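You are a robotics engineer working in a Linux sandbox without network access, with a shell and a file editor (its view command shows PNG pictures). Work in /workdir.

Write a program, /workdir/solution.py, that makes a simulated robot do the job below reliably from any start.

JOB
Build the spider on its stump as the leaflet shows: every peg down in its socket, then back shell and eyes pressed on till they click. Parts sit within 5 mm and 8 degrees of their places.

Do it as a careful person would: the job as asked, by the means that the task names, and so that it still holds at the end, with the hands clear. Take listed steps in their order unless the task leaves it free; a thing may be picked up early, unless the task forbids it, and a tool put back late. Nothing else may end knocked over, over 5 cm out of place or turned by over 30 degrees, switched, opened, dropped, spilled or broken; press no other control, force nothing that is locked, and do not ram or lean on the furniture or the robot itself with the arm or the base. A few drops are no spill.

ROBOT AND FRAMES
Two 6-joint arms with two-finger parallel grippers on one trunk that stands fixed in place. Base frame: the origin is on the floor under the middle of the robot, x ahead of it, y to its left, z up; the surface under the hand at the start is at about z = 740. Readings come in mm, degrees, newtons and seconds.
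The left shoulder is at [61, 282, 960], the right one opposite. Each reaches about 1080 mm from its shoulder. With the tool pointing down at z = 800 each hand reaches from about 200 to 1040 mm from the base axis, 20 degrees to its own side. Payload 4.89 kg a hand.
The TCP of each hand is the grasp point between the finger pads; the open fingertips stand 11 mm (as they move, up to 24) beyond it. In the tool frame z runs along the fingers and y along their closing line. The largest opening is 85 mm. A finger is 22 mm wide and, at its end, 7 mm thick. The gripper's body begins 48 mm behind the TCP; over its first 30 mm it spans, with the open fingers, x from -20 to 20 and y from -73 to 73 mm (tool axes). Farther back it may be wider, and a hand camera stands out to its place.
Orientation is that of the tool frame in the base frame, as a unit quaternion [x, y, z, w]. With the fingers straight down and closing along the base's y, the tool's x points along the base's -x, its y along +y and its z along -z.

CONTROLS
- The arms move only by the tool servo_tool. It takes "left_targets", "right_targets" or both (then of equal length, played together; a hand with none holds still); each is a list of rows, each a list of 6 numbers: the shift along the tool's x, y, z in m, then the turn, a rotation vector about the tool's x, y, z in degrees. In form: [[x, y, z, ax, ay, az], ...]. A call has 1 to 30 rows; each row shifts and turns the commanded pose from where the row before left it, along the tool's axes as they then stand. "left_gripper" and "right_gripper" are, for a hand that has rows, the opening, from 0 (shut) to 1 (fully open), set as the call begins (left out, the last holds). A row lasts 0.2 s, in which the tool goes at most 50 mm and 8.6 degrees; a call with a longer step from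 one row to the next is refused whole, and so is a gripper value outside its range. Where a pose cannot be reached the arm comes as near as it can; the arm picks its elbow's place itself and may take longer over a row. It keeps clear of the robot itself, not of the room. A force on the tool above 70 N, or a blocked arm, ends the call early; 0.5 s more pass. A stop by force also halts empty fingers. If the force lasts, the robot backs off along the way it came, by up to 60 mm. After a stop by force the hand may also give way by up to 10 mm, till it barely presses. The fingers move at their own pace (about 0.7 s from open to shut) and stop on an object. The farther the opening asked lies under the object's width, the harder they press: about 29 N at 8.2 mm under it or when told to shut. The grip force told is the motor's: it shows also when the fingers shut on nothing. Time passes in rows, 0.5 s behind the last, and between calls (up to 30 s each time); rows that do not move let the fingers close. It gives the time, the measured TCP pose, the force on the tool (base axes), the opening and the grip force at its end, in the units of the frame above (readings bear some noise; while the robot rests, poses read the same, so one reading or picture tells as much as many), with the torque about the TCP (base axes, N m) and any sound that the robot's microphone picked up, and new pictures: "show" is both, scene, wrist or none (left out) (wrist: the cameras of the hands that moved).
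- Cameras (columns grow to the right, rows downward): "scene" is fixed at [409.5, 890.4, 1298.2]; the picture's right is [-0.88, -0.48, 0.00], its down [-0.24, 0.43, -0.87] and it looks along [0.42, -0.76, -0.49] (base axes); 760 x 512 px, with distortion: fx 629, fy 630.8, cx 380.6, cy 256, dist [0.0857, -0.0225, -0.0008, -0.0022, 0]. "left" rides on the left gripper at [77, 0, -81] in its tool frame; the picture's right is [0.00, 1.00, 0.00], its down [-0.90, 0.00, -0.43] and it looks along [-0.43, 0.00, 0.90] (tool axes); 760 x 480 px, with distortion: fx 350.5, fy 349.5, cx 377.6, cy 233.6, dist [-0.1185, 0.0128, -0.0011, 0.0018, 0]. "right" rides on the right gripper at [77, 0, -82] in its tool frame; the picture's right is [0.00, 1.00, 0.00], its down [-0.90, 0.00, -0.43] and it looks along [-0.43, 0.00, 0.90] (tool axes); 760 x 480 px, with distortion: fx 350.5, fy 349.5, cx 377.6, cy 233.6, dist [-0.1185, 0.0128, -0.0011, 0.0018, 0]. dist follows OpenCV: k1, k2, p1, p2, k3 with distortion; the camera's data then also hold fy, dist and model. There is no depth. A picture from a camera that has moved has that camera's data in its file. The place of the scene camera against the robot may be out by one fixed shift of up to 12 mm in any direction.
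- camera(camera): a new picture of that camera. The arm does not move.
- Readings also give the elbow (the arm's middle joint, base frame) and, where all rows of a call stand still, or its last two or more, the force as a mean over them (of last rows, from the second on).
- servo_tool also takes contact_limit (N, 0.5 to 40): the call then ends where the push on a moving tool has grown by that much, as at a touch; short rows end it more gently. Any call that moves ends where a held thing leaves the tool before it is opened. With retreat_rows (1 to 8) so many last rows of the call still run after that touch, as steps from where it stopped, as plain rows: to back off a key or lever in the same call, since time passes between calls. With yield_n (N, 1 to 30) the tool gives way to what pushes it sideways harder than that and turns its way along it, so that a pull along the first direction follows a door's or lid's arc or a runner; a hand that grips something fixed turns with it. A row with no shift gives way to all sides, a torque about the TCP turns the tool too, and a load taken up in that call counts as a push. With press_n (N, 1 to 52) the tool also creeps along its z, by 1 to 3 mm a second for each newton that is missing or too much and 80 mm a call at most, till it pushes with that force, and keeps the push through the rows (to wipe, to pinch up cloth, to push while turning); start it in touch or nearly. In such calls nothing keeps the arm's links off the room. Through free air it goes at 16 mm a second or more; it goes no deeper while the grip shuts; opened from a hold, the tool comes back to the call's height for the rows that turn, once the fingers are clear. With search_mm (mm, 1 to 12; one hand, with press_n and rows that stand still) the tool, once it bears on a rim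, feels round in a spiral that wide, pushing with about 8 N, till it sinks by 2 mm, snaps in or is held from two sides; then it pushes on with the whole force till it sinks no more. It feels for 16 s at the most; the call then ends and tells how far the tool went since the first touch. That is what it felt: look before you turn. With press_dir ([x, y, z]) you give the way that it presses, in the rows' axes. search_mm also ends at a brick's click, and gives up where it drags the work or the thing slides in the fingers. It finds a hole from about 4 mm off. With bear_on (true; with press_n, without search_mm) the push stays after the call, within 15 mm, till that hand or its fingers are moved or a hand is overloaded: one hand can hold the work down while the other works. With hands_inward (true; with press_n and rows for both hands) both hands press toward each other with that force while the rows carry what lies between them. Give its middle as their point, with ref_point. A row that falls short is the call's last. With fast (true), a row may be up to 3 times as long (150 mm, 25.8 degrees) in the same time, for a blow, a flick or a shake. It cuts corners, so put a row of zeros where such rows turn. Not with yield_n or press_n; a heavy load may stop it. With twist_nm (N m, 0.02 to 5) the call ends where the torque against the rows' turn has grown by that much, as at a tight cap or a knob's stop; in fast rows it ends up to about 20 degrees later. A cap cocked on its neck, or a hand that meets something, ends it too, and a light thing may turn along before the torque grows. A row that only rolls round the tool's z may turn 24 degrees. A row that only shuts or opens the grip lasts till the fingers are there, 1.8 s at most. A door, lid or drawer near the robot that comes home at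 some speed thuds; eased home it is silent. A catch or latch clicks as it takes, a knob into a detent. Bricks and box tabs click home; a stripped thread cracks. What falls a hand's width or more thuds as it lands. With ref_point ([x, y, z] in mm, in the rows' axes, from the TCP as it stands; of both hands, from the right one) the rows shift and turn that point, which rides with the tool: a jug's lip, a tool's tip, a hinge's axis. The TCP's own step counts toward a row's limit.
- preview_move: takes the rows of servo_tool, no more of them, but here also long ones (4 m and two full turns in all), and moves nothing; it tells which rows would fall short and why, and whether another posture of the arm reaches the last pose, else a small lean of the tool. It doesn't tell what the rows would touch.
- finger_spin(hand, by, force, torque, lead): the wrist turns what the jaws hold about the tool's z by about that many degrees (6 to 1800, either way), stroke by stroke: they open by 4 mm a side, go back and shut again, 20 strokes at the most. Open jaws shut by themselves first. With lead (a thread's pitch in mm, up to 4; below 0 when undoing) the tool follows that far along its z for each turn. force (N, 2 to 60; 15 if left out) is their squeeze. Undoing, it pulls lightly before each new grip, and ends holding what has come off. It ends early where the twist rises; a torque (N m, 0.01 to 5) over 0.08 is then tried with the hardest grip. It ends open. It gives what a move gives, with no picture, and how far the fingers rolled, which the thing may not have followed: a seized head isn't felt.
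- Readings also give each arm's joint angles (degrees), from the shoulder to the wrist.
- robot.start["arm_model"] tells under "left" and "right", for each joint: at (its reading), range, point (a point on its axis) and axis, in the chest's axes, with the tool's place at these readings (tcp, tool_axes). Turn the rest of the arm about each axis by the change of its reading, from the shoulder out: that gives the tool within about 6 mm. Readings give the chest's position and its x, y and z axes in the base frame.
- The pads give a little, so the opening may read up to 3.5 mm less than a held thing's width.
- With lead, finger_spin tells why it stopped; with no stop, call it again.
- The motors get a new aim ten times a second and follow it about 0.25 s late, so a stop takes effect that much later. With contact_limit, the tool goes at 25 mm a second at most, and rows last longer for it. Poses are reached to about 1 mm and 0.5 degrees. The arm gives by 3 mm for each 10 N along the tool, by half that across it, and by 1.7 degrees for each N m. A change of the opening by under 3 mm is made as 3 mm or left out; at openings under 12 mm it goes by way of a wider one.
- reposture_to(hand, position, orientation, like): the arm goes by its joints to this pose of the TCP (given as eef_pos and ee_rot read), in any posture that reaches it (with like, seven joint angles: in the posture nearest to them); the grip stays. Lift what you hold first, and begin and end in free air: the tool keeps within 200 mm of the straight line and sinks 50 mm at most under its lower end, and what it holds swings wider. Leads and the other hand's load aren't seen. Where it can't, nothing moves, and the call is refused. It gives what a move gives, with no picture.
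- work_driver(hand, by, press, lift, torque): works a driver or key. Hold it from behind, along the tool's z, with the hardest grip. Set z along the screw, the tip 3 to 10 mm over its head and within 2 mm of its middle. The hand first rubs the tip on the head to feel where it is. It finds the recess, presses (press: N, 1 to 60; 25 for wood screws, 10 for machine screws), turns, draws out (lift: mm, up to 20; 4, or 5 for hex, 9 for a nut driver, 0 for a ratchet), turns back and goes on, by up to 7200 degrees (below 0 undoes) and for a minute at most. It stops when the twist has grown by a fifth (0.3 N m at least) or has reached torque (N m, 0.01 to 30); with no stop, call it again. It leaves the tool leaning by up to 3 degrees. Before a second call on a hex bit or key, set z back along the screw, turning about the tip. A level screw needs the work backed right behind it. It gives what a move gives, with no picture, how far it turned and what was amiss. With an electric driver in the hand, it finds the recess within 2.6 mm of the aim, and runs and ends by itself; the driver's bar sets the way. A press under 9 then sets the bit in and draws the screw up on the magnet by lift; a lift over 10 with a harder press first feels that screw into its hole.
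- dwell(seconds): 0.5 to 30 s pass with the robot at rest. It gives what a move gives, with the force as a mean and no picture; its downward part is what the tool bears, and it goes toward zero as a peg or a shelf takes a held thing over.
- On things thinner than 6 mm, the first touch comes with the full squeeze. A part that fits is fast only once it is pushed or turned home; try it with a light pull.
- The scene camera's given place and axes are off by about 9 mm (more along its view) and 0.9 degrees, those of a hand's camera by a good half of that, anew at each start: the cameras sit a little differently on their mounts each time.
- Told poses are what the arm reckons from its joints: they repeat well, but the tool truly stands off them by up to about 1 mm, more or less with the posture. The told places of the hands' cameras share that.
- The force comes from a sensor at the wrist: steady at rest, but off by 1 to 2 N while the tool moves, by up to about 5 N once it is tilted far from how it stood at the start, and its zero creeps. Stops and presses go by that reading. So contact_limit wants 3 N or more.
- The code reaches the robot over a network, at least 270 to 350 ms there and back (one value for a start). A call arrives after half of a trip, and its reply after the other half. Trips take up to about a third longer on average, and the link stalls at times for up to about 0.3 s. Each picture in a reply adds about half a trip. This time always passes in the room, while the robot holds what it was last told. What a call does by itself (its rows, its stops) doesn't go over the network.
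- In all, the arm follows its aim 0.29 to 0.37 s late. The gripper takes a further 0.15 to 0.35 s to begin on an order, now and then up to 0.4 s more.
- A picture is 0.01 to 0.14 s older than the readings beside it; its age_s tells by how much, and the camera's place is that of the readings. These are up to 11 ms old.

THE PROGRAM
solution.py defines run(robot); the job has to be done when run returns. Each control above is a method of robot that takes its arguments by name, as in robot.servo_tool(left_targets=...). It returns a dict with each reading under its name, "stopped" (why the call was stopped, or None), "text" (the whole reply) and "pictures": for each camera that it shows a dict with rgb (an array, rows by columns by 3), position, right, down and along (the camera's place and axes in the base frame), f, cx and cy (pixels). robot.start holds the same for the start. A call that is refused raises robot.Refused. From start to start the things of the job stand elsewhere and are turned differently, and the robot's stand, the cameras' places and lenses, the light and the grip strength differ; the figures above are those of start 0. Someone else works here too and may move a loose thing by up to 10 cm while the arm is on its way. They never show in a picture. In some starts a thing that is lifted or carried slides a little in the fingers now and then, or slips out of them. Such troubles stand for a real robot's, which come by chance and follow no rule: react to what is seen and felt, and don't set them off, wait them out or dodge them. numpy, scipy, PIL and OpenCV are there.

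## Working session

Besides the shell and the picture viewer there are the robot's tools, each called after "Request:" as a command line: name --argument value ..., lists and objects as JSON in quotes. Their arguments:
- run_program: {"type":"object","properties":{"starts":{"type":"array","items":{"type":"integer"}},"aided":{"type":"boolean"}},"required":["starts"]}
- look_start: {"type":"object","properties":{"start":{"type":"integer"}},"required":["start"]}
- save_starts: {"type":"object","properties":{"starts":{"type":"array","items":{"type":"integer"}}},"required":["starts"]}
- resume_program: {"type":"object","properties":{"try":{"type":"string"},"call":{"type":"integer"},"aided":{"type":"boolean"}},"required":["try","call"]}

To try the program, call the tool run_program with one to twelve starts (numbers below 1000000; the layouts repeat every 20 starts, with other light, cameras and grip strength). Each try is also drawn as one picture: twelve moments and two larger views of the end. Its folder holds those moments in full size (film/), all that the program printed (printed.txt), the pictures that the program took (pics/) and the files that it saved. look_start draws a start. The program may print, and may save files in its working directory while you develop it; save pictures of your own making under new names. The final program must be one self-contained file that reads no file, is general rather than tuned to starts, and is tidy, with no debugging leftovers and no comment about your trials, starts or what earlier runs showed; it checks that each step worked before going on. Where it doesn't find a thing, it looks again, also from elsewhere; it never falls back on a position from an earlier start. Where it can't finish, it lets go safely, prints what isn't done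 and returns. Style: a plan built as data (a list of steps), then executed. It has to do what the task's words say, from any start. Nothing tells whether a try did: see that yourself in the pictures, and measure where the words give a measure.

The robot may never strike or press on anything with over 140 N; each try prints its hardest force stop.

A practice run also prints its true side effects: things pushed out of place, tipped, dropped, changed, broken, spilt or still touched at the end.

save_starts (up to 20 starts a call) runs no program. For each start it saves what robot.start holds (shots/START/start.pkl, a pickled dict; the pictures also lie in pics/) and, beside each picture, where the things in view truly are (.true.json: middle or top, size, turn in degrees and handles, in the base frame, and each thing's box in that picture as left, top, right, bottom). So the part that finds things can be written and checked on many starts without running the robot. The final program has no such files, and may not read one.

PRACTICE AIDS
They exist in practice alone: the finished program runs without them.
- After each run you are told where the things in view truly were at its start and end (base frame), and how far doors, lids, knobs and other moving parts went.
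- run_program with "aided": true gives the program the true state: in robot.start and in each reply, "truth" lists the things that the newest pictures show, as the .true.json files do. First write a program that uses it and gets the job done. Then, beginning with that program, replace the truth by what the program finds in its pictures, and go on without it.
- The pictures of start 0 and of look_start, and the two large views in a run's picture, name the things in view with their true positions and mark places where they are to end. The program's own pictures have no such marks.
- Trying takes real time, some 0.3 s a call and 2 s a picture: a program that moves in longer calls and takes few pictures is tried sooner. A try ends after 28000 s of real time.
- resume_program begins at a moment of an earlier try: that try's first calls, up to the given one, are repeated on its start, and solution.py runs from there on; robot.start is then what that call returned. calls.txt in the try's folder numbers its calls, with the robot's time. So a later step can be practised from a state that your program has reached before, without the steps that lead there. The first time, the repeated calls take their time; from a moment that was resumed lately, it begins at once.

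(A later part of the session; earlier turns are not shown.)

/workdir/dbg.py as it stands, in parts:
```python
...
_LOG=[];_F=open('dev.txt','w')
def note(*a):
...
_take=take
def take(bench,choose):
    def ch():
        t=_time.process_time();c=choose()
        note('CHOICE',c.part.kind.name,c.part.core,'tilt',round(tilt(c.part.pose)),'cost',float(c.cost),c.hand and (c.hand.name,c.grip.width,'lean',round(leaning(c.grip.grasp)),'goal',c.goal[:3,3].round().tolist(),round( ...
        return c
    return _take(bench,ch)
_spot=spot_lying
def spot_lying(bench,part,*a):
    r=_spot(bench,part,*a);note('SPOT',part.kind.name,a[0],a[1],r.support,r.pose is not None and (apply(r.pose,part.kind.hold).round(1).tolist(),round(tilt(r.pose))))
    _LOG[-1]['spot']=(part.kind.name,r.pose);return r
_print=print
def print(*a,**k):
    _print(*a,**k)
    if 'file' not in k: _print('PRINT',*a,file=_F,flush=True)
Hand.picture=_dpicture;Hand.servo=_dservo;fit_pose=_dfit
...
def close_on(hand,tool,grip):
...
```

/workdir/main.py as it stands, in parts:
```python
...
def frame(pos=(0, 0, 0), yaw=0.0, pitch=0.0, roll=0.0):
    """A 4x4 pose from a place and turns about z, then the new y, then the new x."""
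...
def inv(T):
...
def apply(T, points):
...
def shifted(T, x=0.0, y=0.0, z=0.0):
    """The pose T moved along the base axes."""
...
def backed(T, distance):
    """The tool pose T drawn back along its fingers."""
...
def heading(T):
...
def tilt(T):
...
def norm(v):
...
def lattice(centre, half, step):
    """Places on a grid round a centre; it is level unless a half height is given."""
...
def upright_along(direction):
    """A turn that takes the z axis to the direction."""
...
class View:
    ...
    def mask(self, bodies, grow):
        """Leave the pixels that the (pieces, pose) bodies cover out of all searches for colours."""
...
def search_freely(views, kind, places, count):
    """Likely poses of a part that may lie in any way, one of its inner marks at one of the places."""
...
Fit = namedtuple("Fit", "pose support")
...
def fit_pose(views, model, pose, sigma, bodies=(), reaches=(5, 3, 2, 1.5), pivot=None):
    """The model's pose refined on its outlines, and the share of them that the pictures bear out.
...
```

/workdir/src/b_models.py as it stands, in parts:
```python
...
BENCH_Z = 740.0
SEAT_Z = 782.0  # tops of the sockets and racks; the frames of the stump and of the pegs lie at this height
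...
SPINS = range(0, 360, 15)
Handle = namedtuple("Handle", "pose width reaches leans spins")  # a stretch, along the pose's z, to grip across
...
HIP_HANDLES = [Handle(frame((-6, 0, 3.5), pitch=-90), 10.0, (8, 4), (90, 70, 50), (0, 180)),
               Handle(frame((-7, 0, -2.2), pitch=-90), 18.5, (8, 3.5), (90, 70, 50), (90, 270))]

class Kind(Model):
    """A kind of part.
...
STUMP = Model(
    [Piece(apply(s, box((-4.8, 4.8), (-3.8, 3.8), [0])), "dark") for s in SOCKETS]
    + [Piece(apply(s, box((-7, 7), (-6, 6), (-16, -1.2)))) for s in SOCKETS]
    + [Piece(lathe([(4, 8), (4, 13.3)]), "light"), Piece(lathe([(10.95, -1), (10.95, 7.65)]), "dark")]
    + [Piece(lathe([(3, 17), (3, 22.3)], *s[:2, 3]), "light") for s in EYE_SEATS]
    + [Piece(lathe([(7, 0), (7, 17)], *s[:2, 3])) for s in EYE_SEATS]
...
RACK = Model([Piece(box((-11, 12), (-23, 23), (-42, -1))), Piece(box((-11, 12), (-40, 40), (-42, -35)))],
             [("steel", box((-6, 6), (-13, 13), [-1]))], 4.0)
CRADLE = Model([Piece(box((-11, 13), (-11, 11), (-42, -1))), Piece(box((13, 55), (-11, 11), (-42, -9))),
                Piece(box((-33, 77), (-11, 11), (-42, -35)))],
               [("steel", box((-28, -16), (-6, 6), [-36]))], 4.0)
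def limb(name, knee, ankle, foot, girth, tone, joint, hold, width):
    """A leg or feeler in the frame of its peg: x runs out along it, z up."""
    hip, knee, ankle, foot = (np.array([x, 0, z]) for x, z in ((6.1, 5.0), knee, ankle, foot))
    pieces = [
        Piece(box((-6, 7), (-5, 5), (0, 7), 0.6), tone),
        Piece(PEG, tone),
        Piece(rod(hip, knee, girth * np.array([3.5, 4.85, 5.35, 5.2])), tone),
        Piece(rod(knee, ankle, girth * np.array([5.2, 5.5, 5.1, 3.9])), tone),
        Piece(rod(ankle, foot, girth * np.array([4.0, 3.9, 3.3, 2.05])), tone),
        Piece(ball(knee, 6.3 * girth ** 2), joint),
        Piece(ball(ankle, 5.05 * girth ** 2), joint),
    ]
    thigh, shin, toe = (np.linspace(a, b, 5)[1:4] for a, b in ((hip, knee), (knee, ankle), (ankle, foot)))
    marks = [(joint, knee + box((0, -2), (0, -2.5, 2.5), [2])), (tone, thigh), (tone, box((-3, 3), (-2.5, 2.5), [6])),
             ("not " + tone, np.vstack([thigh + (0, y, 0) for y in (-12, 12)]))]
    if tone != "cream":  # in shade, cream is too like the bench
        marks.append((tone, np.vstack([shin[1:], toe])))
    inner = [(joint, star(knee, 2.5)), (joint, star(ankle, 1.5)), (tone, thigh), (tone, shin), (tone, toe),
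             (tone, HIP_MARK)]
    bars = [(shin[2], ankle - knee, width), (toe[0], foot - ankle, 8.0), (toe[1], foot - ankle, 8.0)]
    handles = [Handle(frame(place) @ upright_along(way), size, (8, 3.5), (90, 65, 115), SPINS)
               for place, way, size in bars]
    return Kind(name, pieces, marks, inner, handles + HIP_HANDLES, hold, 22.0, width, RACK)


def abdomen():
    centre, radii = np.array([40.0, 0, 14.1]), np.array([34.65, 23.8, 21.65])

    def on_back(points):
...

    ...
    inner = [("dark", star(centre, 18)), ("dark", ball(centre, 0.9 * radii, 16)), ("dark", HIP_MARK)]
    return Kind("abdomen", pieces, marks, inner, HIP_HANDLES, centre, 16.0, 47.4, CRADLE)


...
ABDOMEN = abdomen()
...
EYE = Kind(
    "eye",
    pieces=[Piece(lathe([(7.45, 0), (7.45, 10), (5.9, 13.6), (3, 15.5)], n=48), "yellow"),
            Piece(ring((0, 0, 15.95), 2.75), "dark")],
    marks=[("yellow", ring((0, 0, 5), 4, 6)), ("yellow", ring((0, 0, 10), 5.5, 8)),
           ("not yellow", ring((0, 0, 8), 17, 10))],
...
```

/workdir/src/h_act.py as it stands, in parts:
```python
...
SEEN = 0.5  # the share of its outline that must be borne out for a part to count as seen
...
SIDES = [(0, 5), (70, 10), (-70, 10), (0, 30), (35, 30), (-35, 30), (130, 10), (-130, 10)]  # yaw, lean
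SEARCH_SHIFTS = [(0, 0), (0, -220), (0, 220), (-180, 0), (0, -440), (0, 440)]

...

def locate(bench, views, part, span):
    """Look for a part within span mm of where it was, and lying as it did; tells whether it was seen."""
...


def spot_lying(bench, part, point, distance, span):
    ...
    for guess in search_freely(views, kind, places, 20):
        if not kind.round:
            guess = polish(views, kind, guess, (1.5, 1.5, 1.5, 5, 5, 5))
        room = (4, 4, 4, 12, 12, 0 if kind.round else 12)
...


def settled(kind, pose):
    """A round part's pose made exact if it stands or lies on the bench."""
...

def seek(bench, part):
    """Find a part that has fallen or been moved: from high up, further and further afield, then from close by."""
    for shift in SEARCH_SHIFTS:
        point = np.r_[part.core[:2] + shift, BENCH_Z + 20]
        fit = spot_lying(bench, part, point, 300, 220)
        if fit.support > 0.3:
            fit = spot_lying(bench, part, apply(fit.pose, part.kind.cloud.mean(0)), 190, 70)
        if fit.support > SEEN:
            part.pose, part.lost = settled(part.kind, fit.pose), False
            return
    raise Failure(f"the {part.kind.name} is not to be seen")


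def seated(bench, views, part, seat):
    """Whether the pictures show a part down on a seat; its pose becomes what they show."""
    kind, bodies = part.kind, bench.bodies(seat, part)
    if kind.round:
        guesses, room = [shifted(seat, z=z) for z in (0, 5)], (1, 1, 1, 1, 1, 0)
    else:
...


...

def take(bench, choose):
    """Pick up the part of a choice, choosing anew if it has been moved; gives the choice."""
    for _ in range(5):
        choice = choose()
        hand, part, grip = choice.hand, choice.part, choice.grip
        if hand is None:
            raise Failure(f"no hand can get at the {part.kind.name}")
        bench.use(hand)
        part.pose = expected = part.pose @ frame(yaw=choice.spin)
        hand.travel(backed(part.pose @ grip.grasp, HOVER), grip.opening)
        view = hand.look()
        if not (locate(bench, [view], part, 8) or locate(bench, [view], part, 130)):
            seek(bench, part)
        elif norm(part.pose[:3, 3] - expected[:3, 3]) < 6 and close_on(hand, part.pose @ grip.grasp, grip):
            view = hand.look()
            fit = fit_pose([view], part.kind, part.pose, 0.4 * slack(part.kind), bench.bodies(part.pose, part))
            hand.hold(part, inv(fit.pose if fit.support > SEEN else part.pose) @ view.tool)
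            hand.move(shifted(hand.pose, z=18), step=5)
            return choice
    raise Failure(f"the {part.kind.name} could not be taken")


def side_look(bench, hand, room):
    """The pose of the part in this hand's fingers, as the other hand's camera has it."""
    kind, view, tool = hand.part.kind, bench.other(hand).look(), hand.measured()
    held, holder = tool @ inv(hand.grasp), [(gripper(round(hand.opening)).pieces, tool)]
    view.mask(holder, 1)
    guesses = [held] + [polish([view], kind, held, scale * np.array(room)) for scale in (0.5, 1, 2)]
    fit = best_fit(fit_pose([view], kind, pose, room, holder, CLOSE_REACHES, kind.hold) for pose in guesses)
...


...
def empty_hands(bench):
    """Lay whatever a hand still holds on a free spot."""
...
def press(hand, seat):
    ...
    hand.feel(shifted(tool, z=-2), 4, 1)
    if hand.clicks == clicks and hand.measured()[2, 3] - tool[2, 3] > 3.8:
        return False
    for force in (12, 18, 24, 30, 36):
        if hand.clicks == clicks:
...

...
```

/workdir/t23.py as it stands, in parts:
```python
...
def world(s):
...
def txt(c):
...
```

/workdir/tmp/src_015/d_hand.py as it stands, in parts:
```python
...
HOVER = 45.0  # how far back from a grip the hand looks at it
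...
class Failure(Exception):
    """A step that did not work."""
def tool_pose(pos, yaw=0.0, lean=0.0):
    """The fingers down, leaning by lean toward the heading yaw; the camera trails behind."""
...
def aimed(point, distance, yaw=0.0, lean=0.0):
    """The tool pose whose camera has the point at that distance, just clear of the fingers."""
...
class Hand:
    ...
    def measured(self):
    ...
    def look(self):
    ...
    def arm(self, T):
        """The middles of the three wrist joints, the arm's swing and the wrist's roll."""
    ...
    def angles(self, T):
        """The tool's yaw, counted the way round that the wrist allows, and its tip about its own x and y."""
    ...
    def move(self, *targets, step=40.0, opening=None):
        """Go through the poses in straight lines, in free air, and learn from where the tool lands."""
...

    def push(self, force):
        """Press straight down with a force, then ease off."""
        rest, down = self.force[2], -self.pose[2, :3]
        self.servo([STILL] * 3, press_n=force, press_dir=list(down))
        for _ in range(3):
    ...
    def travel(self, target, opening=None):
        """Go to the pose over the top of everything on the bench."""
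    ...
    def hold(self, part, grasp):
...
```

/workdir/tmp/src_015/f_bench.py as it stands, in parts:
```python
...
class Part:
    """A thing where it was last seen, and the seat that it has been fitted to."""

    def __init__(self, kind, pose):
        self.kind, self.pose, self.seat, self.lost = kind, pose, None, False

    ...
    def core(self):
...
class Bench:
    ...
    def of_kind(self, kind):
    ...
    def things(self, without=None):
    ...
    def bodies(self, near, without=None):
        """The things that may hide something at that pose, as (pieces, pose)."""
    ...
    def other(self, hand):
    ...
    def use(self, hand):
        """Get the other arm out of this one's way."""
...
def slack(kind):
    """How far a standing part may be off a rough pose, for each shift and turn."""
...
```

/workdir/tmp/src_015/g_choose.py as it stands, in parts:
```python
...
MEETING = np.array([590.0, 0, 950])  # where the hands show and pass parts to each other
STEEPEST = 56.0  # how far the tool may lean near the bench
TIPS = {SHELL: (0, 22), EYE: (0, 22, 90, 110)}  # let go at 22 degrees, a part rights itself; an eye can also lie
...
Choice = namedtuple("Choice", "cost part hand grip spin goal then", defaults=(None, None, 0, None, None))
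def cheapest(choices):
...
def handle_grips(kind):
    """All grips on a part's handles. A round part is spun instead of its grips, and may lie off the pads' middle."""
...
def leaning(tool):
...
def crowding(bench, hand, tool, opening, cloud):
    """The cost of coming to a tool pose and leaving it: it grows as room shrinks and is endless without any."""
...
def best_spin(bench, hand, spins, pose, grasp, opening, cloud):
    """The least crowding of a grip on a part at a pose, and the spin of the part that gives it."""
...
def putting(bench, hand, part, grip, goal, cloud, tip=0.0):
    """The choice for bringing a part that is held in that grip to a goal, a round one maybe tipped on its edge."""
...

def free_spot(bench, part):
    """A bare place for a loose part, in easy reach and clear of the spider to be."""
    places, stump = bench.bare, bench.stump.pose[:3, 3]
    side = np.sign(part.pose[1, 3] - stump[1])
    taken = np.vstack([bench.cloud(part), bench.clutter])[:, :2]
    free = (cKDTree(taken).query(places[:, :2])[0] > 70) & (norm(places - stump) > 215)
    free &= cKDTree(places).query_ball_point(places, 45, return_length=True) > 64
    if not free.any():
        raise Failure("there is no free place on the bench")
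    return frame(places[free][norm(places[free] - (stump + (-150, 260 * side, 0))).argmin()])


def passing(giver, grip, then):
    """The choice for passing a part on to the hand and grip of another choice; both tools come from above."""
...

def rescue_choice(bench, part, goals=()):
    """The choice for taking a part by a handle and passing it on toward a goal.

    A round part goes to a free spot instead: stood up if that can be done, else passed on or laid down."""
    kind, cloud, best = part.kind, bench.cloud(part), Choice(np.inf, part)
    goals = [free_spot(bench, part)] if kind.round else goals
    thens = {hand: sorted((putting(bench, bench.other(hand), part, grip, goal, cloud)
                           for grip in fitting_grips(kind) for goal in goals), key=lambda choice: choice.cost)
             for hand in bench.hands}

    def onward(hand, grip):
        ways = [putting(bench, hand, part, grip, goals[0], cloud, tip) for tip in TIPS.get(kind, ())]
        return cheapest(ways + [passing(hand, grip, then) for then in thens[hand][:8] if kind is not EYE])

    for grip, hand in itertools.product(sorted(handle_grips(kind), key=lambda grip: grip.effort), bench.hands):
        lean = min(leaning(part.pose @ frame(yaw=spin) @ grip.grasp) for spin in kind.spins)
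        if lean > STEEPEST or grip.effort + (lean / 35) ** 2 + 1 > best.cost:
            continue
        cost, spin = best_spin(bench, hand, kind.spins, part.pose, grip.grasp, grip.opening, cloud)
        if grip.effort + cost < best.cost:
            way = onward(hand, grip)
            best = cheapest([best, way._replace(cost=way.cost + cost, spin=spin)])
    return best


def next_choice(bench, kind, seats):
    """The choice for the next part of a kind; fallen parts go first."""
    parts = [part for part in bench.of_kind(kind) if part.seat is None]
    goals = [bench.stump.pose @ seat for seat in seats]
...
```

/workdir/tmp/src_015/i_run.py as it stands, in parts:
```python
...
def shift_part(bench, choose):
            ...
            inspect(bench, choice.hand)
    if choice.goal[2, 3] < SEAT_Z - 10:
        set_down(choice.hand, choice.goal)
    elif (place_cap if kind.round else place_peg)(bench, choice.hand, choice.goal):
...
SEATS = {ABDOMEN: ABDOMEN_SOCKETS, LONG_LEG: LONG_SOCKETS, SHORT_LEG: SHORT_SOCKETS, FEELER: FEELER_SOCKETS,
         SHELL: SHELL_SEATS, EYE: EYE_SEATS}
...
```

```bash
cd /workdir; python3 - <<'E'
def sub(p,old,new):
    s=open(p).read();assert old in s,(p,old);open(p,'w').write(s.replace(old,new))
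def between(p,a,b,new):
    s=open(p).read();i=s.index(a);j=s.index(b,i);open(p,'w').write(s[:i]+new+s[j:])
p='src/b_models.py'
sub(p,"Handle(frame((-7, 0, -2.2), pitch=-90), 18.5,","Handle(frame((-7, 0, -2.2), pitch=-90), 19.0,")
between(p,"    bars = [(shin[2]","    return Kind(name,",'''    bars = [(thigh[1], knee - hip, width), (shin[0], ankle - knee, width), (shin[2], ankle - knee, width),
            (toe[0], foot - ankle, 8.0), (toe[1], foot - ankle, 8.0), (toe[2], foot - ankle, 6.0)]
    handles = [Handle(frame(place) @ upright_along(way), size, (8, 3.5), (90, 65, 115, 45, 135), SPINS)
               for place, way, size in bars]
''')
sub(p,'''    return Kind("abdomen", pieces, marks, inner, HIP_HANDLES,''','''    waist = Handle(frame(centre, pitch=90), 45.5, (14, 8), (90, 70, 110, 50, 130), SPINS)
    return Kind("abdomen", pieces, marks, inner, [waist] + HIP_HANDLES,''')

p='src/d_hand.py'
sub(p,'''    def push(self, force):''','''    def push(self, force, **options):''')
sub(p,"press_n=force, press_dir=list(down))","press_n=force, press_dir=list(down), **options)")

p='src/f_bench.py'
sub(p,'''    """A thing where it was last seen, and the seat that it has been fitted to."""''','''    """A thing where it was last seen, the seat that it has been fitted to, and the grips that have missed it."""''')
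sub(p,"self.kind, self.pose, self.seat, self.lost = kind, pose, None, False","self.kind, self.pose, self.seat, self.lost, self.missed = kind, pose, None, False, []")

p='src/g_choose.py'
between(p,"def free_spot(","def passing(",'''def free_spot(bench, part):
    """A bare place for a loose part, in reach of both hands and clear of the spider to be."""
    places, size = bench.bare, max(25, np.ptp(part.kind.cloud[:, 0]) / 2)
    taken = np.vstack([bench.cloud(part), bench.clutter])[:, :2]
    free = cKDTree(taken).query(places[:, :2])[0] > size + 45
    free &= norm(places - bench.stump.pose[:3, 3]) > size + 190
    free &= cKDTree(places).query_ball_point(places, size + 20, return_length=True) > 0.029 * (size + 20) ** 2
    if not free.any():
        raise Failure("there is no free place on the bench")
    return frame(places[free][norm(places[free] - MEETING).argmin()])


''')
between(p,"def rescue_choice(","def next_choice(",'''def rescue_choice(bench, part, goals=()):
    """The choice for taking a part by a handle and passing it on toward a goal.

    A round part is stood up on a free spot instead. Failing all else, the part is just laid in the open."""
    kind, cloud, best = part.kind, bench.cloud(part), Choice(np.inf, part)
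    goals = [free_spot(bench, part)] if kind.round else goals
    thens = {hand: sorted((putting(bench, bench.other(hand), part, grip, goal, cloud)
                           for grip in fitting_grips(kind) for goal in goals), key=lambda choice: choice.cost)
             for hand in bench.hands}

    def onward(hand, grip):
        ways = [putting(bench, hand, part, grip, goals[0], cloud, tip) for tip in TIPS.get(kind, ())]
        ways += [passing(hand, grip, then) for then in thens[hand][:8] if kind is not EYE]
        return cheapest(ways + [Choice(grip.effort + 20, part, hand, grip)])

    for grip, hand in itertools.product(sorted(handle_grips(kind), key=lambda grip: grip.effort), bench.hands):
        lean = min(leaning(part.pose @ frame(yaw=spin) @ grip.grasp) for spin in kind.spins)
        if lean > STEEPEST or grip.effort + (lean / 35) ** 2 + 1 > best.cost:
            continue
        cost, spin = best_spin(bench, hand, kind.spins, part.pose, grip.grasp, grip.opening, cloud)
        cost += 5 * sum(norm(missed.grasp[:3, 3] - grip.grasp[:3, 3]) < 15 for missed in part.missed)
        if grip.effort + cost < best.cost:
            way = onward(hand, grip)
            best = cheapest([best, way._replace(cost=way.cost + cost, spin=spin)])
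    return best


''')

p='src/h_act.py'
between(p,"SEARCH_SHIFTS","def locate(",'''

def look_round(bench, point, distance, hands=None):
    """Pictures of a point from up to four sides."""
    cloud = bench.cloud()
    stations = {hand: [tool for tool in (aimed(point, distance, *side) for side in SIDES)
                       if crowding(bench, hand, tool, 85, cloud) < 4][:4] for hand in hands or bench.hands}
    hand = max(stations, key=lambda hand: (len(stations[hand]), hand.side * point[1]))
    bench.use(hand)
    views = []
    for tool in sorted(stations[hand], key=lambda tool: hand.angles(tool)[0]):
        hand.travel(tool, 85)
        views.append(hand.look())
    return views


''')
between(p,"def spot_lying(","        if not kind.round:\n            guess = polish",'''def spot_lying(bench, part, views, point, span, guesses=()):
    """The best fit of a part that may lie in any way within span mm of a point."""
    kind, known = part.kind, cKDTree(bench.cloud(part))
    for view in views:  # nothing else has the colour of a round part
        view.mask([thing.body for thing in bench.things(part) if thing.kind is kind or not kind.round], 5)
    best, fit = 0.0, Fit(None, 0.0)
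    for guess in [*guesses, *search_freely(views, kind, lattice((*point[:2], BENCH_Z + 45), (span, span, 42), 3), 20)]:
''')
between(p,"def seek(","def seated(",'''def seek(bench, part):
    """Find a part that has fallen or been moved: from high up, further and further afield, then from close by."""
    last = np.r_[part.core[:2], BENCH_Z + 20]
    points = lattice((790, 0, BENCH_Z + 20), (150, 450), 300)
    for point in [last, *points[norm(points - last).argsort()]]:
        views = look_round(bench, point, 300)
        fit = spot_lying(bench, part, views, point, 220) if len(views) > 1 else Fit(None, 0.0)
        if fit.support > 0.3:
            point = apply(fit.pose, part.kind.cloud.mean(0))
            close = look_round(bench, point, 190, [views[0].hand])
            fit = spot_lying(bench, part, close if len(close) > 2 else close + views, point, 70, [fit.pose])
        if fit.support > SEEN:
            part.pose, part.lost = settled(part.kind, fit.pose), False
            return
    raise Failure(f"the {part.kind.name} is not to be seen")


''')
between(p,"def take(","def side_look(",'''def take(bench, choose):
    """Pick up the part of a choice, choosing anew if it has been moved; gives the choice."""
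    for _ in range(5):
        choice = choose()
        hand, part, grip = choice.hand, choice.part, choice.grip
        if hand is None:
            part.lost = True
            raise Failure(f"no hand can get at the {part.kind.name}")
        bench.use(hand)
        part.pose = expected = part.pose @ frame(yaw=choice.spin)
        hand.travel(backed(part.pose @ grip.grasp, HOVER), grip.opening)
        view = hand.look()
        if not (locate(bench, [view], part, 8) or locate(bench, [view], part, 130)):
            part.missed.append(grip)
            seek(bench, part)
        elif norm(part.pose[:3, 3] - expected[:3, 3]) < 6:
            if not close_on(hand, part.pose @ grip.grasp, grip):
                part.missed.append(grip)
                continue
            view = hand.look()
            fit = fit_pose([view], part.kind, part.pose, 0.4 * slack(part.kind), bench.bodies(part.pose, part))
            hand.hold(part, inv(fit.pose if fit.support > SEEN else part.pose) @ view.tool)
            hand.move(shifted(hand.pose, z=18), step=5)
            return choice
    raise Failure(f"the {part.kind.name} could not be taken")


''')
between(p,"    if hand.clicks == clicks and hand.measured()","    for force in (12",'''
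    def on_top():
        return hand.clicks == clicks and hand.measured()[2, 3] - tool[2, 3] > 3.2

    if on_top():
        hand.push(10, search_mm=3)
    if on_top():
        return False
''')
p='src/i_run.py'
sub(p,'''    if choice.goal[2, 3] < SEAT_Z - 10:
        set_down''','''    if choice.goal is None:
        empty_hands(bench)
    elif choice.goal[2, 3] < SEAT_Z - 10:
        set_down''')
p='dbg.py'
between(p,"_spot=spot_lying","_print=print",'''_spot=spot_lying
def spot_lying(bench,part,views,point,span,*a):
    r=_spot(bench,part,views,point,span,*a);note('SPOT',part.kind.name,point,300 if span>100 else 190,r.support,r.pose is not None and (apply(r.pose,part.kind.hold).round(1).tolist(),round(tilt(r.pose))))
    _LOG[-1].setdefault('spots',[]).append(dict(kind=part.kind.name,pose=r.pose,views=[v.tag for v in views],point=point,span=span,state=_state(bench,part)));return r
def _state(bench,part):
    nm=lambda k:getattr(k,'name',None) or {STUMP:'stump',RACK:'rack',CRADLE:'cradle'}[k]
    return dict(things=[(nm(t.kind),t.pose,t.seat,t is part) for t in bench.things()],bare=bench.bare.astype(np.int16),clutter=bench.clutter.astype(np.int16),base=[h.base for h in bench.hands])
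''')
sub(p,"'goal',c.goal[:3,3].round().tolist(),round(tilt(c.goal)),","'goal',c.goal is not None and (c.goal[:3,3].round().tolist(),round(tilt(c.goal))),")
sub(p,"        return c\n","        if c.part.fallen: _LOG[-1]['state']=_state(bench,c.part)\n        return c\n")
E
sed -i "s/\"'goal', \\\\\[/\"'goal', \\\\(\\\\[/" rep.py rep2.py; grep -n "goal" rep.py rep2.py | cut -c1-150; python3 build.py
cat > t44.py <<'E'
from t23 import *
def built(s,upto):
    b=world(s)
    for K,seats in SEATS.items():
        if K is upto: break
        for p,seat in zip(b.of_kind(K),seats): p.pose=b.stump.pose@seat;p.seat=seat
    return b
def t(c):
    if c.hand and c.goal is None: return f'LAY{c.cost:.0f}{c.hand.name[0]}w{c.grip.width:.0f}'
    return txt(c).split(' tilt')[0].replace(' ','')
rng=np.random.default_rng(int(sys.argv[1]))
for K in [KINDS[k] for k in sys.argv[2:]]:
    out=[];T=time.time()
    for n in range(24):
        b=built(1+n%19,K);p=b.of_kind(K)[0];ns=rng.integers(len(SEATS[K]))
        for q,seat in list(zip(b.of_kind(K),SEATS[K]))[1:ns+1]: q.pose=b.stump.pose@seat;q.seat=seat
        seats=SEATS[K][:1]+SEATS[K][ns+1:];cl=cKDTree(b.cloud(p))
        while 1:
            R={ABDOMEN:frame(roll=rng.uniform(0,360))}.get(K,frame(roll=rng.choice([90,-90])))
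            P=frame((rng.normal(800,100),b.stump.pose[1,3]+rng.normal(0,170),0),rng.uniform(0,360))@R@frame(-K.cloud.mean(0));P[2,3]+=739.7-apply(P,K.cloud)[:,2].min()
            if cl.query(apply(P,K.cloud))[0].min()>3 and norm(apply(P,K.cloud)[:,:2]-b.stump.pose[:2,3]).min()>57: break
        p.pose=P;c=next_choice(b,K,seats);o=t(c)
        if c.hand and c.goal is None:
            pose=tool_pose((0,0,0),c.hand.arm(c.hand.home)[1])@inv(c.grip.grasp)
            if K is not ABDOMEN: pose=frame(yaw=heading(pose),roll=90*np.sign(pose[2,1]))
            cloud=apply(pose,K.cloud);p.pose=shifted(pose,*(free_spot(b,p)[:3,3]-np.r_[cloud[:,:2].mean(0),cloud[:,2].min()]));o+='>'+t(next_choice(b,K,seats))
        if not c.hand: o+=str((apply(P,K.cloud).mean(0)-b.stump.pose[:3,3])[:2].round())
        out.append(o)
    print(K.name,*out,round(time.time()-T),flush=True)
E
(python3 t44.py 0 abdomen "long leg" & python3 t44.py 1 "short leg" feeler; wait)
```

```text
rep.py:19:            m=re.search(r"'goal', \(\[.*?, .*?, ([\d.]+)\]",l)
rep2.py:12:        if l.startswith('CHOICE') and ('pass' in l or 'None' in l or not re.search(r"'goal', \(\[.*?, .*?, 7[89]\d\.0\]",l) or int(re.searc
short leg 10.7R-92w6.0 NONE[179. 110.] 10.9R-125w6.0 13.7L169w10.8 10.9R-92w8.0 12.0L169w6.0 10.6R-125w6.0 NONE[150. -19.] 10.9R-92w6.0 LAY22rw8>10.5L169w6.0 NONE[-66.  47.] 10.8L169w6.0 10.6R-125w6.0 12.3R123w19.0 11.9L136w6.0 LAY22lw11>10.5R-125w6.0 NONE[86. 29.] NONE[ 177. -181.] LAY22lw19>10.6R-125w6.0 LAY22lw11>10.7R-125w6.0 LAY23rw11>10.7L169w6.0 10.6R-125w6.0 16.3L57w19.0 14.3L169w6.0 34
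abdomen LAY21lw46>19.2L-59w45.5 18.4L-90w45.5 20.3L-107w45.5 LAY21lw46>11.6R90w19.0 11.2R123w19.0 LAY21lw46>14.3L90w19.0 13.3R90w19.0 12.3R160w10.0 12.7R90w19.0 LAY22lw46>3.2L8 LAY21rw10>5.0R24 12.0L160w10.0 11.8L160w10.0 LAY20lw46>2.6L0 12.4L90w19.0 15.7L180w10.0 16.0L180w10.0 14.4L180w10.0 20.3L90w19.0 LAY20lw46>LAY20lw46 18.9L-59w45.5 11.5L160w10.0 20.1R-107w45.5 15.2L180w10.0 34
long leg NONE[ 206. -134.] NONE[111. 170.] 10.5L57w19.0 LAY22lw11>9.7R-122w6.0 NONE[151.  34.] 9.9R-122w6.0 NONE[ 210. -120.] 10.0L173w6.0 9.9R-122w6.0 9.8R-122w6.0 LAY22rw11>13.7L173w6.0 LAY22rw11>13.0L140w8.0 13.4L57w19.0 10.5L140w8.0 12.4R-122w6.0 10.4L173w6.0 10.0L173w6.0 10.3R-89w8.0 NONE[122.  -8.] LAY22rw11>9.9L173w6.0 11.1R123w19.0 9.8R-122w6.0 LAY22lw11>9.9R-122w6.0 9.9R-122w6.0 25Traceback (most recent call last):
  File "/workdir/t44.py", line 26, in <module>
    cloud=apply(pose,K.cloud);p.pose=shifted(pose,*(free_spot(b,p)[:3,3]-np.r_[cloud[:,:2].mean(0),cloud[:,2].min()]));o+='>'+t(next_choice(b,K,seats))
                                                    ~~~~~~~~~^^^^^
  File "/workdir/main.py", line 1155, in free_spot
    raise Failure("there is no free place on the bench")
main.Failure: there is no free place on the bench
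```

```bash
cd /workdir && ls && wc -l src/*.py && cat build.py
```

```text
ba0.py
build.py
cmp.py
dbg.py
dv.py
edge.py
exp1.py
exp2.py
exp3.py
exp4.py
exp5.py
exp6.py
geo.py
lay.py
lib0.py
m1.py
m2.py
m3.py
main.py
pics
rep.py
rep2.py
runs
shots
show.py
shp.py
solution.py
src
start0
survey.py
sv.py
t1.py
t10.py
t11.py
t2.py
t20.py
t21.py
t22.py
t23.py
t3.py
t30.py
t31.py
t32.py
t33.py
t34.py
t35.py
t36.py
t37.py
t38.py
t39.py
t4.py
t40.py
t41.py
t42.py
t43.py
t44.py
t5.py
t6.py
t7.py
t8.py
t9.py
tmp
  191 src/a_geometry.py
  164 src/b_models.py
  301 src/c_vision.py
  181 src/d_hand.py
   56 src/e_calib.py
  152 src/f_bench.py
  165 src/g_choose.py
  299 src/h_act.py
  124 src/i_run.py
 1633 total
import glob,sys
src=''.join(open(f).read() for f in sorted(glob.glob('/workdir/src/*.py')))
open('/workdir/main.py','w').write(src)
if len(sys.argv)>1:
    tail=''.join(open(f'/workdir/{f}').read() for f in sys.argv[1:] if f!='final')
    open('/workdir/solution.py','w').write(src+tail)
```

```bash
cd /workdir && cat src/a_geometry.py src/b_models.py
```

```text
import contextlib
import functools
import itertools
from collections import namedtuple

import cv2
import numpy as np
from scipy.ndimage import binary_dilation, map_coordinates, uniform_filter
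from scipy.optimize import least_squares, linear_sum_assignment
from scipy.spatial import ConvexHull, cKDTree
from scipy.spatial.transform import Rotation


# ---------------------------------------------------------------- geometry

def frame(pos=(0, 0, 0), yaw=0.0, pitch=0.0, roll=0.0):
    """A 4x4 pose from a place and turns about z, then the new y, then the new x."""
    T = np.eye(4)
    T[:3, :3] = Rotation.from_euler("ZYX", [yaw, pitch, roll], degrees=True).as_matrix()
    T[:3, 3] = pos
    return T


def twist(x):
    """A 4x4 pose from a shift and a rotation vector, or a stack of poses from rows of these."""
    x = np.asarray(x, float)
    T = np.tile(np.eye(4), (*x.shape[:-1], 1, 1))
    T[..., :3, :3] = Rotation.from_rotvec(np.radians(x[..., 3:])).as_matrix()
    T[..., :3, 3] = x[..., :3]
    return T


def untwist(T):
    return np.r_[T[:3, 3], Rotation.from_matrix(T[:3, :3]).as_rotvec(degrees=True)]


def inv(T):
    return np.linalg.inv(T)


def apply(T, points):
    return np.asarray(points, float) @ T[:3, :3].T + T[:3, 3]


def shifted(T, x=0.0, y=0.0, z=0.0):
    """The pose T moved along the base axes."""
    return frame((x, y, z)) @ T


def backed(T, distance):
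    """The tool pose T drawn back along its fingers."""
    return T @ frame((0, 0, -distance))


def heading(T):
    return np.degrees(np.arctan2(T[1, 0], T[0, 0]))


def tilt(T):
    return np.degrees(np.arccos(np.clip(T[2, 2], -1, 1)))


def wrap(angle):
    return (angle + 180.0) % 360.0 - 180.0


def norm(v):
    return np.linalg.norm(v, axis=-1)


def unit(v):
    return v / norm(v)


def ramp(v, low, high):
    return np.clip((v - low) / (high - low), 0, 1)


def lattice(centre, half, step):
    """Places on a grid round a centre; it is level unless a half height is given."""
    axes = (np.arange(-h, h + step / 2, step) for h in (*half, 0.0)[:3])
    return np.array(centre, float) + np.stack(np.meshgrid(*axes), -1).reshape(-1, 3)


def upright_along(direction):
    """A turn that takes the z axis to the direction."""
    x, y, z = direction
    return frame(yaw=np.degrees(np.arctan2(y, x)), pitch=np.degrees(np.arctan2(np.hypot(x, y), z)))


# ---------------------------------------------------------------- shapes

def ball(centre, radii, n=160):
    k = np.arange(n) + 0.5
    z, turn = 1 - 2 * k / n, k * np.pi * (3 - 5 ** 0.5)
    s = np.sqrt(1 - z * z)
    return np.array(centre) + np.c_[s * np.cos(turn), s * np.sin(turn), z] * radii


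def star(centre, radii):
    """A centre and six points round it."""
    return np.array(centre) + np.vstack([np.zeros(3), np.eye(3), -np.eye(3)]) * radii


def ring(centre, radius, n=32):
    turn = np.arange(n) * 2 * np.pi / n
    return np.array(centre) + radius * np.c_[np.cos(turn), np.sin(turn), 0 * turn]


def lathe(profile, x=0.0, y=0.0, n=32):
    """An upright round body from (radius, height) pairs."""
    return np.vstack([ring((x, y, z), r, n) for r, z in profile])


def rod(start, end, radii):
    """A round bar between two places, its radii spread evenly along it."""
    heights = np.linspace(0, norm(end - start), len(radii))
    return apply(frame(start) @ upright_along(end - start), lathe(zip(radii, heights), n=24))


def box(xs, ys, zs, rounding=0.0):
    if not rounding:
        return np.array(list(itertools.product(xs, ys, zs)), float)
    core = box(*[(lo + rounding, hi - rounding) for lo, hi in (xs, ys, zs)])
    caps = np.array([d for d in itertools.product((-1, 0, 1), repeat=3) if any(d)])
    return (core[:, None] + rounding * caps / norm(caps)[:, None]).reshape(-1, 3)


class Piece:
    """A convex body. Its tone names the colour step at its outline; a flat piece hides nothing."""

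    def __init__(self, points, tone=None):
        self.tone, self.planes = tone, None
        if np.ptp(points[:, 2]) > 0:
            hull = ConvexHull(points)
            points, self.planes = points[hull.vertices], np.unique(hull.equations.round(5), axis=0)
        self.points = points
        self.centre = (points.min(0) + points.max(0)) / 2
        self.radius = norm(points - self.centre).max()

    def hides(self, points, eye, margin):
        """Which of the lines from the points to the eye pass through the piece."""
        hidden = np.zeros(len(points), bool)
        if self.planes is None:
            return hidden
        way = eye - points
        near = norm(np.cross(self.centre - points, way)) < (self.radius + 2 * margin) * norm(way)
        out = points[near] @ self.planes[:, :3].T + self.planes[:, 3] - margin
        rate = way[near] @ self.planes[:, :3].T + 1e-12
        enter = np.where(rate < 0, -out / rate, 0).max(1, initial=0)
        leave = np.where(rate > 0, -out / rate, 1).min(1, initial=1)
        hidden[near] = enter < leave
        return hidden

    def gap(self, points):
        """A lower bound on each point's distance from the piece, below zero inside it."""
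        gap = norm(points - self.centre) - self.radius
        near = gap < 30
        if self.planes is not None:
            gap[near] = np.maximum(gap[near], (points[near] @ self.planes[:, :3].T + self.planes[:, 3]).max(1))
        return gap


def skin(pieces, step):
    """Points spread over the pieces' surfaces."""
    points = []
    for piece in pieces:
        spans = zip(piece.points.min(0), piece.points.max(0))
        axes = [np.linspace(low, high, int((high - low) / step) + 2) for low, high in spans]
        grid = np.stack(np.meshgrid(*axes), -1).reshape(-1, 3)
        gap = piece.gap(grid)
        points += [piece.points, grid[(gap < 0.01) & (gap > -step)]]
    points = np.vstack(points)
    return points[np.unique(np.rint(points / (0.8 * step)), axis=0, return_index=True)[1]]


def gaps(pieces, pose, points):
    """Each point's distance from the nearest of the pieces."""
    local = apply(inv(pose), points)
    return np.min([piece.gap(local) for piece in pieces], axis=0)


class Model:
    """A thing's shape as convex pieces, and its colours from above as (colour, points) marks."""

    def __init__(self, pieces, marks=(), step=2.0):
        self.pieces, self.marks, self.step = pieces, marks, step

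    def cloud(self):
        return skin(self.pieces, self.step)


# ---------------------------------------------------------------- the robot's hand

DOWN = frame(pitch=180)
CAMERA_ON_TOOL = frame((77, 0, -82), pitch=-25.46) @ frame(yaw=90)
FINGER_PIECES = 6


def fingertip(opening):
    """How far the fingertips stand beyond the TCP."""
    return np.sqrt(57.5 ** 2 - (opening / 2 - 5.7) ** 2) - 33.6


@functools.lru_cache(maxsize=None)
def gripper(opening):
    """The hand in the tool frame; the fingers are its first pieces."""
    half, tip = opening / 2, fingertip(opening)
    finger = [
        box((-11, 11), (half, half + 7.5), (tip - 37.5, tip), 1.0),
        np.vstack([box((-7.5, 7.5), (half + 7, half + 11), (tip - 5, tip - 4)),
                   box((-7.5, 7.5), (half + 7, half + 19), (tip - 40, tip - 38))]),
        np.vstack([box((-14, 14), (half + 4, half + 31), (tip - 56, tip - 46)),
                   box((-19.5, 19.5), (half + 2, half + 13), (tip - 48, tip - 39)),
                   box((-19.5, 19.5), (7, 55 + 0.42 * half), (-88, -72))]),
    ]
    body = [box((-40, 40), (-45, 45), (-250, -80)), box((-57, -25), (-25, 25), (-120, -80)),
            box((40, 94), (-22, 22), (-125, -78))]
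    return Model([Piece(p) for p in [p * (1, side, 1) for p in finger for side in (1, -1)] + body], step=6.0)


# ---------------------------------------------------------------- the kit

BENCH_Z = 740.0
SEAT_Z = 782.0  # tops of the sockets and racks; the frames of the stump and of the pegs lie at this height
PEG_LENGTH = 11.5


def socket(x, y, yaw):
    return frame((x, y, 0), yaw)


def leg_socket(yaw):
    return frame(yaw=yaw) @ frame((30, 0, 0))


ABDOMEN_SOCKETS = [socket(31, 0, 0)]
LONG_SOCKETS = [leg_socket(a) for a in (42, -42, 138, -138)]
SHORT_SOCKETS = [leg_socket(a) for a in (74, -74, 106, -106)]
FEELER_SOCKETS = [socket(-72, 17, 174), socket(-72, -17, -174)]
SOCKETS = ABDOMEN_SOCKETS + LONG_SOCKETS + SHORT_SOCKETS + FEELER_SOCKETS
SHELL_SEATS = [frame((0, 0, 8))]
EYE_SEATS = [frame((-46, 12.5, 17)), frame((-46, -12.5, 17))]

SPINS = range(0, 360, 15)
Handle = namedtuple("Handle", "pose width reaches leans spins")  # a stretch, along the pose's z, to grip across

PEG = box((-4.5, 4.5), (-3.5, 3.5), (-PEG_LENGTH, 0.5), 0.6)
HIP_MARK = np.array([(0, 0, 3.5), (-3, 0, 3.5), (0, 0, -3), (0, 0, -8)])
HIP_HANDLES = [Handle(frame((-6, 0, 3.5), pitch=-90), 10.0, (8, 4), (90, 70, 50), (0, 180)),
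               Handle(frame((-7, 0, -2.2), pitch=-90), 19.0, (8, 3.5), (90, 70, 50), (90, 270))]


class Kind(Model):
    """A kind of part.

    It is gripped at its hold point, where it is width wide, the fingertips going reach beyond that. For when
    it has fallen, it has inner marks, which show from any side, and handles. Round parts have no stand."""

    def __init__(self, name, pieces, marks, inner, handles, hold, reach, width, stand=None):
        super().__init__(pieces, marks)
        self.name, self.inner, self.handles = name, inner, handles
        self.hold, self.reach, self.width = np.array(hold, float), reach, width
        self.stand, self.round, self.spins = stand, stand is None, [0] if stand else SPINS


STUMP = Model(
    [Piece(apply(s, box((-4.8, 4.8), (-3.8, 3.8), [0])), "dark") for s in SOCKETS]
    + [Piece(apply(s, box((-7, 7), (-6, 6), (-16, -1.2)))) for s in SOCKETS]
    + [Piece(lathe([(4, 8), (4, 13.3)]), "light"), Piece(lathe([(10.95, -1), (10.95, 7.65)]), "dark")]
    + [Piece(lathe([(3, 17), (3, 22.3)], *s[:2, 3]), "light") for s in EYE_SEATS]
    + [Piece(lathe([(7, 0), (7, 17)], *s[:2, 3])) for s in EYE_SEATS]
    + [Piece(ball((-44, 0, -1), (16, 22, 14))), Piece(lathe([(23, -16), (23, -1.2)])),
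       Piece(lathe([(56, -42), (47, -16)])), Piece(box((-11, 11), (-72, 72), (-42, -35)))],
    [("dark", np.array([(-44, 0, 12), (-36, 0, 10), (-52, 0, 10), (0, 8, 8), (0, -8, 8), (-8, 0, 8)])),
     ("dark", np.array([s[:3, 3] for s in SOCKETS])),
     ("grey", ring((0, 0, -1), 19, 12)),
     ("grey", np.vstack([apply(s, [(0, 5, 0), (0, -5, 0), (6, 0, 0)]) for s in FEELER_SOCKETS])),
     ("brown", np.array([(x, y, -36) for x in (-5, 5) for y in (-52, 52)], float)),
     ("bench", ring((0, 0, -42), 100, 12))], 3.0)
RACK = Model([Piece(box((-11, 12), (-23, 23), (-42, -1))), Piece(box((-11, 12), (-40, 40), (-42, -35)))],
             [("steel", box((-6, 6), (-13, 13), [-1]))], 4.0)
CRADLE = Model([Piece(box((-11, 13), (-11, 11), (-42, -1))), Piece(box((13, 55), (-11, 11), (-42, -9))),
                Piece(box((-33, 77), (-11, 11), (-42, -35)))],
               [("steel", box((-28, -16), (-6, 6), [-36]))], 4.0)


def limb(name, knee, ankle, foot, girth, tone, joint, hold, width):
    """A leg or feeler in the frame of its peg: x runs out along it, z up."""
    hip, knee, ankle, foot = (np.array([x, 0, z]) for x, z in ((6.1, 5.0), knee, ankle, foot))
    pieces = [
        Piece(box((-6, 7), (-5, 5), (0, 7), 0.6), tone),
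        Piece(PEG, tone),
        Piece(rod(hip, knee, girth * np.array([3.5, 4.85, 5.35, 5.2])), tone),
        Piece(rod(knee, ankle, girth * np.array([5.2, 5.5, 5.1, 3.9])), tone),
        Piece(rod(ankle, foot, girth * np.array([4.0, 3.9, 3.3, 2.05])), tone),
        Piece(ball(knee, 6.3 * girth ** 2), joint),
        Piece(ball(ankle, 5.05 * girth ** 2), joint),
    ]
    thigh, shin, toe = (np.linspace(a, b, 5)[1:4] for a, b in ((hip, knee), (knee, ankle), (ankle, foot)))
    marks = [(joint, knee + box((0, -2), (0, -2.5, 2.5), [2])), (tone, thigh), (tone, box((-3, 3), (-2.5, 2.5), [6])),
             ("not " + tone, np.vstack([thigh + (0, y, 0) for y in (-12, 12)]))]
    if tone != "cream":  # in shade, cream is too like the bench
        marks.append((tone, np.vstack([shin[1:], toe])))
    inner = [(joint, star(knee, 2.5)), (joint, star(ankle, 1.5)), (tone, thigh), (tone, shin), (tone, toe),
             (tone, HIP_MARK)]
    bars = [(thigh[1], knee - hip, width), (shin[0], ankle - knee, width), (shin[2], ankle - knee, width),
            (toe[0], foot - ankle, 8.0), (toe[1], foot - ankle, 8.0), (toe[2], foot - ankle, 6.0)]
    handles = [Handle(frame(place) @ upright_along(way), size, (8, 3.5), (90, 65, 115, 45, 135), SPINS)
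               for place, way, size in bars]
    return Kind(name, pieces, marks, inner, handles + HIP_HANDLES, hold, 22.0, width, RACK)


def abdomen():
    centre, radii = np.array([40.0, 0, 14.1]), np.array([34.65, 23.8, 21.65])

    def on_back(points):
        flat = (points - centre)[:, :2] / radii[:2]
        return np.c_[points[:, :2], centre[2] + 0.5 + radii[2] * np.sqrt(1 - (flat ** 2).sum(1))]

    spots = [(25.2, 4.3, 7.3), (41.6, 4.8, 8.4), (57.4, 3.8, 6.0)]
    pieces = [Piece(box((-7, 11.5), (-5, 5), (0, 7), 0.6), "dark"), Piece(PEG, "dark"),
              Piece(ball(centre, radii, 700), "dark")]
    pieces += [Piece(on_back(ring((x, 0, 0), np.array([a, b, 0]))), "orange") for x, a, b in spots]
    marks = [("spot", on_back(box((41.6, 25.2, 57.4), (0, -2.5, 2.5), [0]))),
             ("dark", on_back(box((20, 34, 50, 62), (-14, 14), [0]))),
             ("dark", box((-3, 1), (-2, 2), [6])), ("not dark", box((25, 55), (-33, 33), [14]))]
    inner = [("dark", star(centre, 18)), ("dark", ball(centre, 0.9 * radii, 16)), ("dark", HIP_MARK)]
    waist = Handle(frame(centre, pitch=90), 45.5, (14, 8), (90, 70, 110, 50, 130), SPINS)
    return Kind("abdomen", pieces, marks, inner, [waist] + HIP_HANDLES, centre, 16.0, 47.4, CRADLE)


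LONG_LEG = limb("long leg", (45.6, 38.3), (86.5, 7.7), (108.5, -38.6), 1.0, "dark", "orange", (39, 0, 34), 10.8)
SHORT_LEG = limb("short leg", (38.1, 30.2), (72.2, 5.9), (90.2, -38.3), 1.0, "orange", "dark", (33, 0, 28), 10.8)
FEELER = limb("feeler", (21.4, 22.2), (40.1, 4.3), (49.9, -38.9), 0.95, "cream", "dark", (21, 0, 26), 10.0)
ABDOMEN = abdomen()
SHELL = Kind(
    "back shell",
    pieces=[Piece(lathe([(26, 0), (26, 7.6), (13, 13)], n=64), "red"),
            Piece(lathe([(12.9, 13), (12.9, 23.5), (9.2, 27.5), (5, 29.2), (1, 29.8)], n=48), "red")],
    marks=[("red", ring((0, 0, 22), 5, 4)), ("red", ring((0, 0, 8), 21, 10)), ("not red", ring((0, 0, 6), 38, 10))],
    inner=[("red", star((0, 0, 12), 11)), ("red", ring((0, 0, 4), 23, 10)), ("red", ring((0, 0, 23), 10, 5))],
    handles=[Handle(frame((0, 0, 22)), 25.6, (5,), range(0, 61, 10), [0]),
             Handle(frame((0, 0, 4)), 52.0, (4,), range(0, 181, 15), [0])],
    hold=(0, 0, 19.5), reach=5.3, width=25.6)
EYE = Kind(
    "eye",
    pieces=[Piece(lathe([(7.45, 0), (7.45, 10), (5.9, 13.6), (3, 15.5)], n=48), "yellow"),
            Piece(ring((0, 0, 15.95), 2.75), "dark")],
    marks=[("yellow", ring((0, 0, 5), 4, 6)), ("yellow", ring((0, 0, 10), 5.5, 8)),
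           ("not yellow", ring((0, 0, 8), 17, 10))],
    inner=[("yellow", star((0, 0, 7.5), 4.5)), ("yellow", ring((0, 0, 2), 6, 6))],
    handles=[Handle(frame((0, 0, 8)), 14.9, (5, 2.5, 0), range(0, 181, 15), [0])],
    hold=(0, 0, 8), reach=5.3, width=14.9)
```

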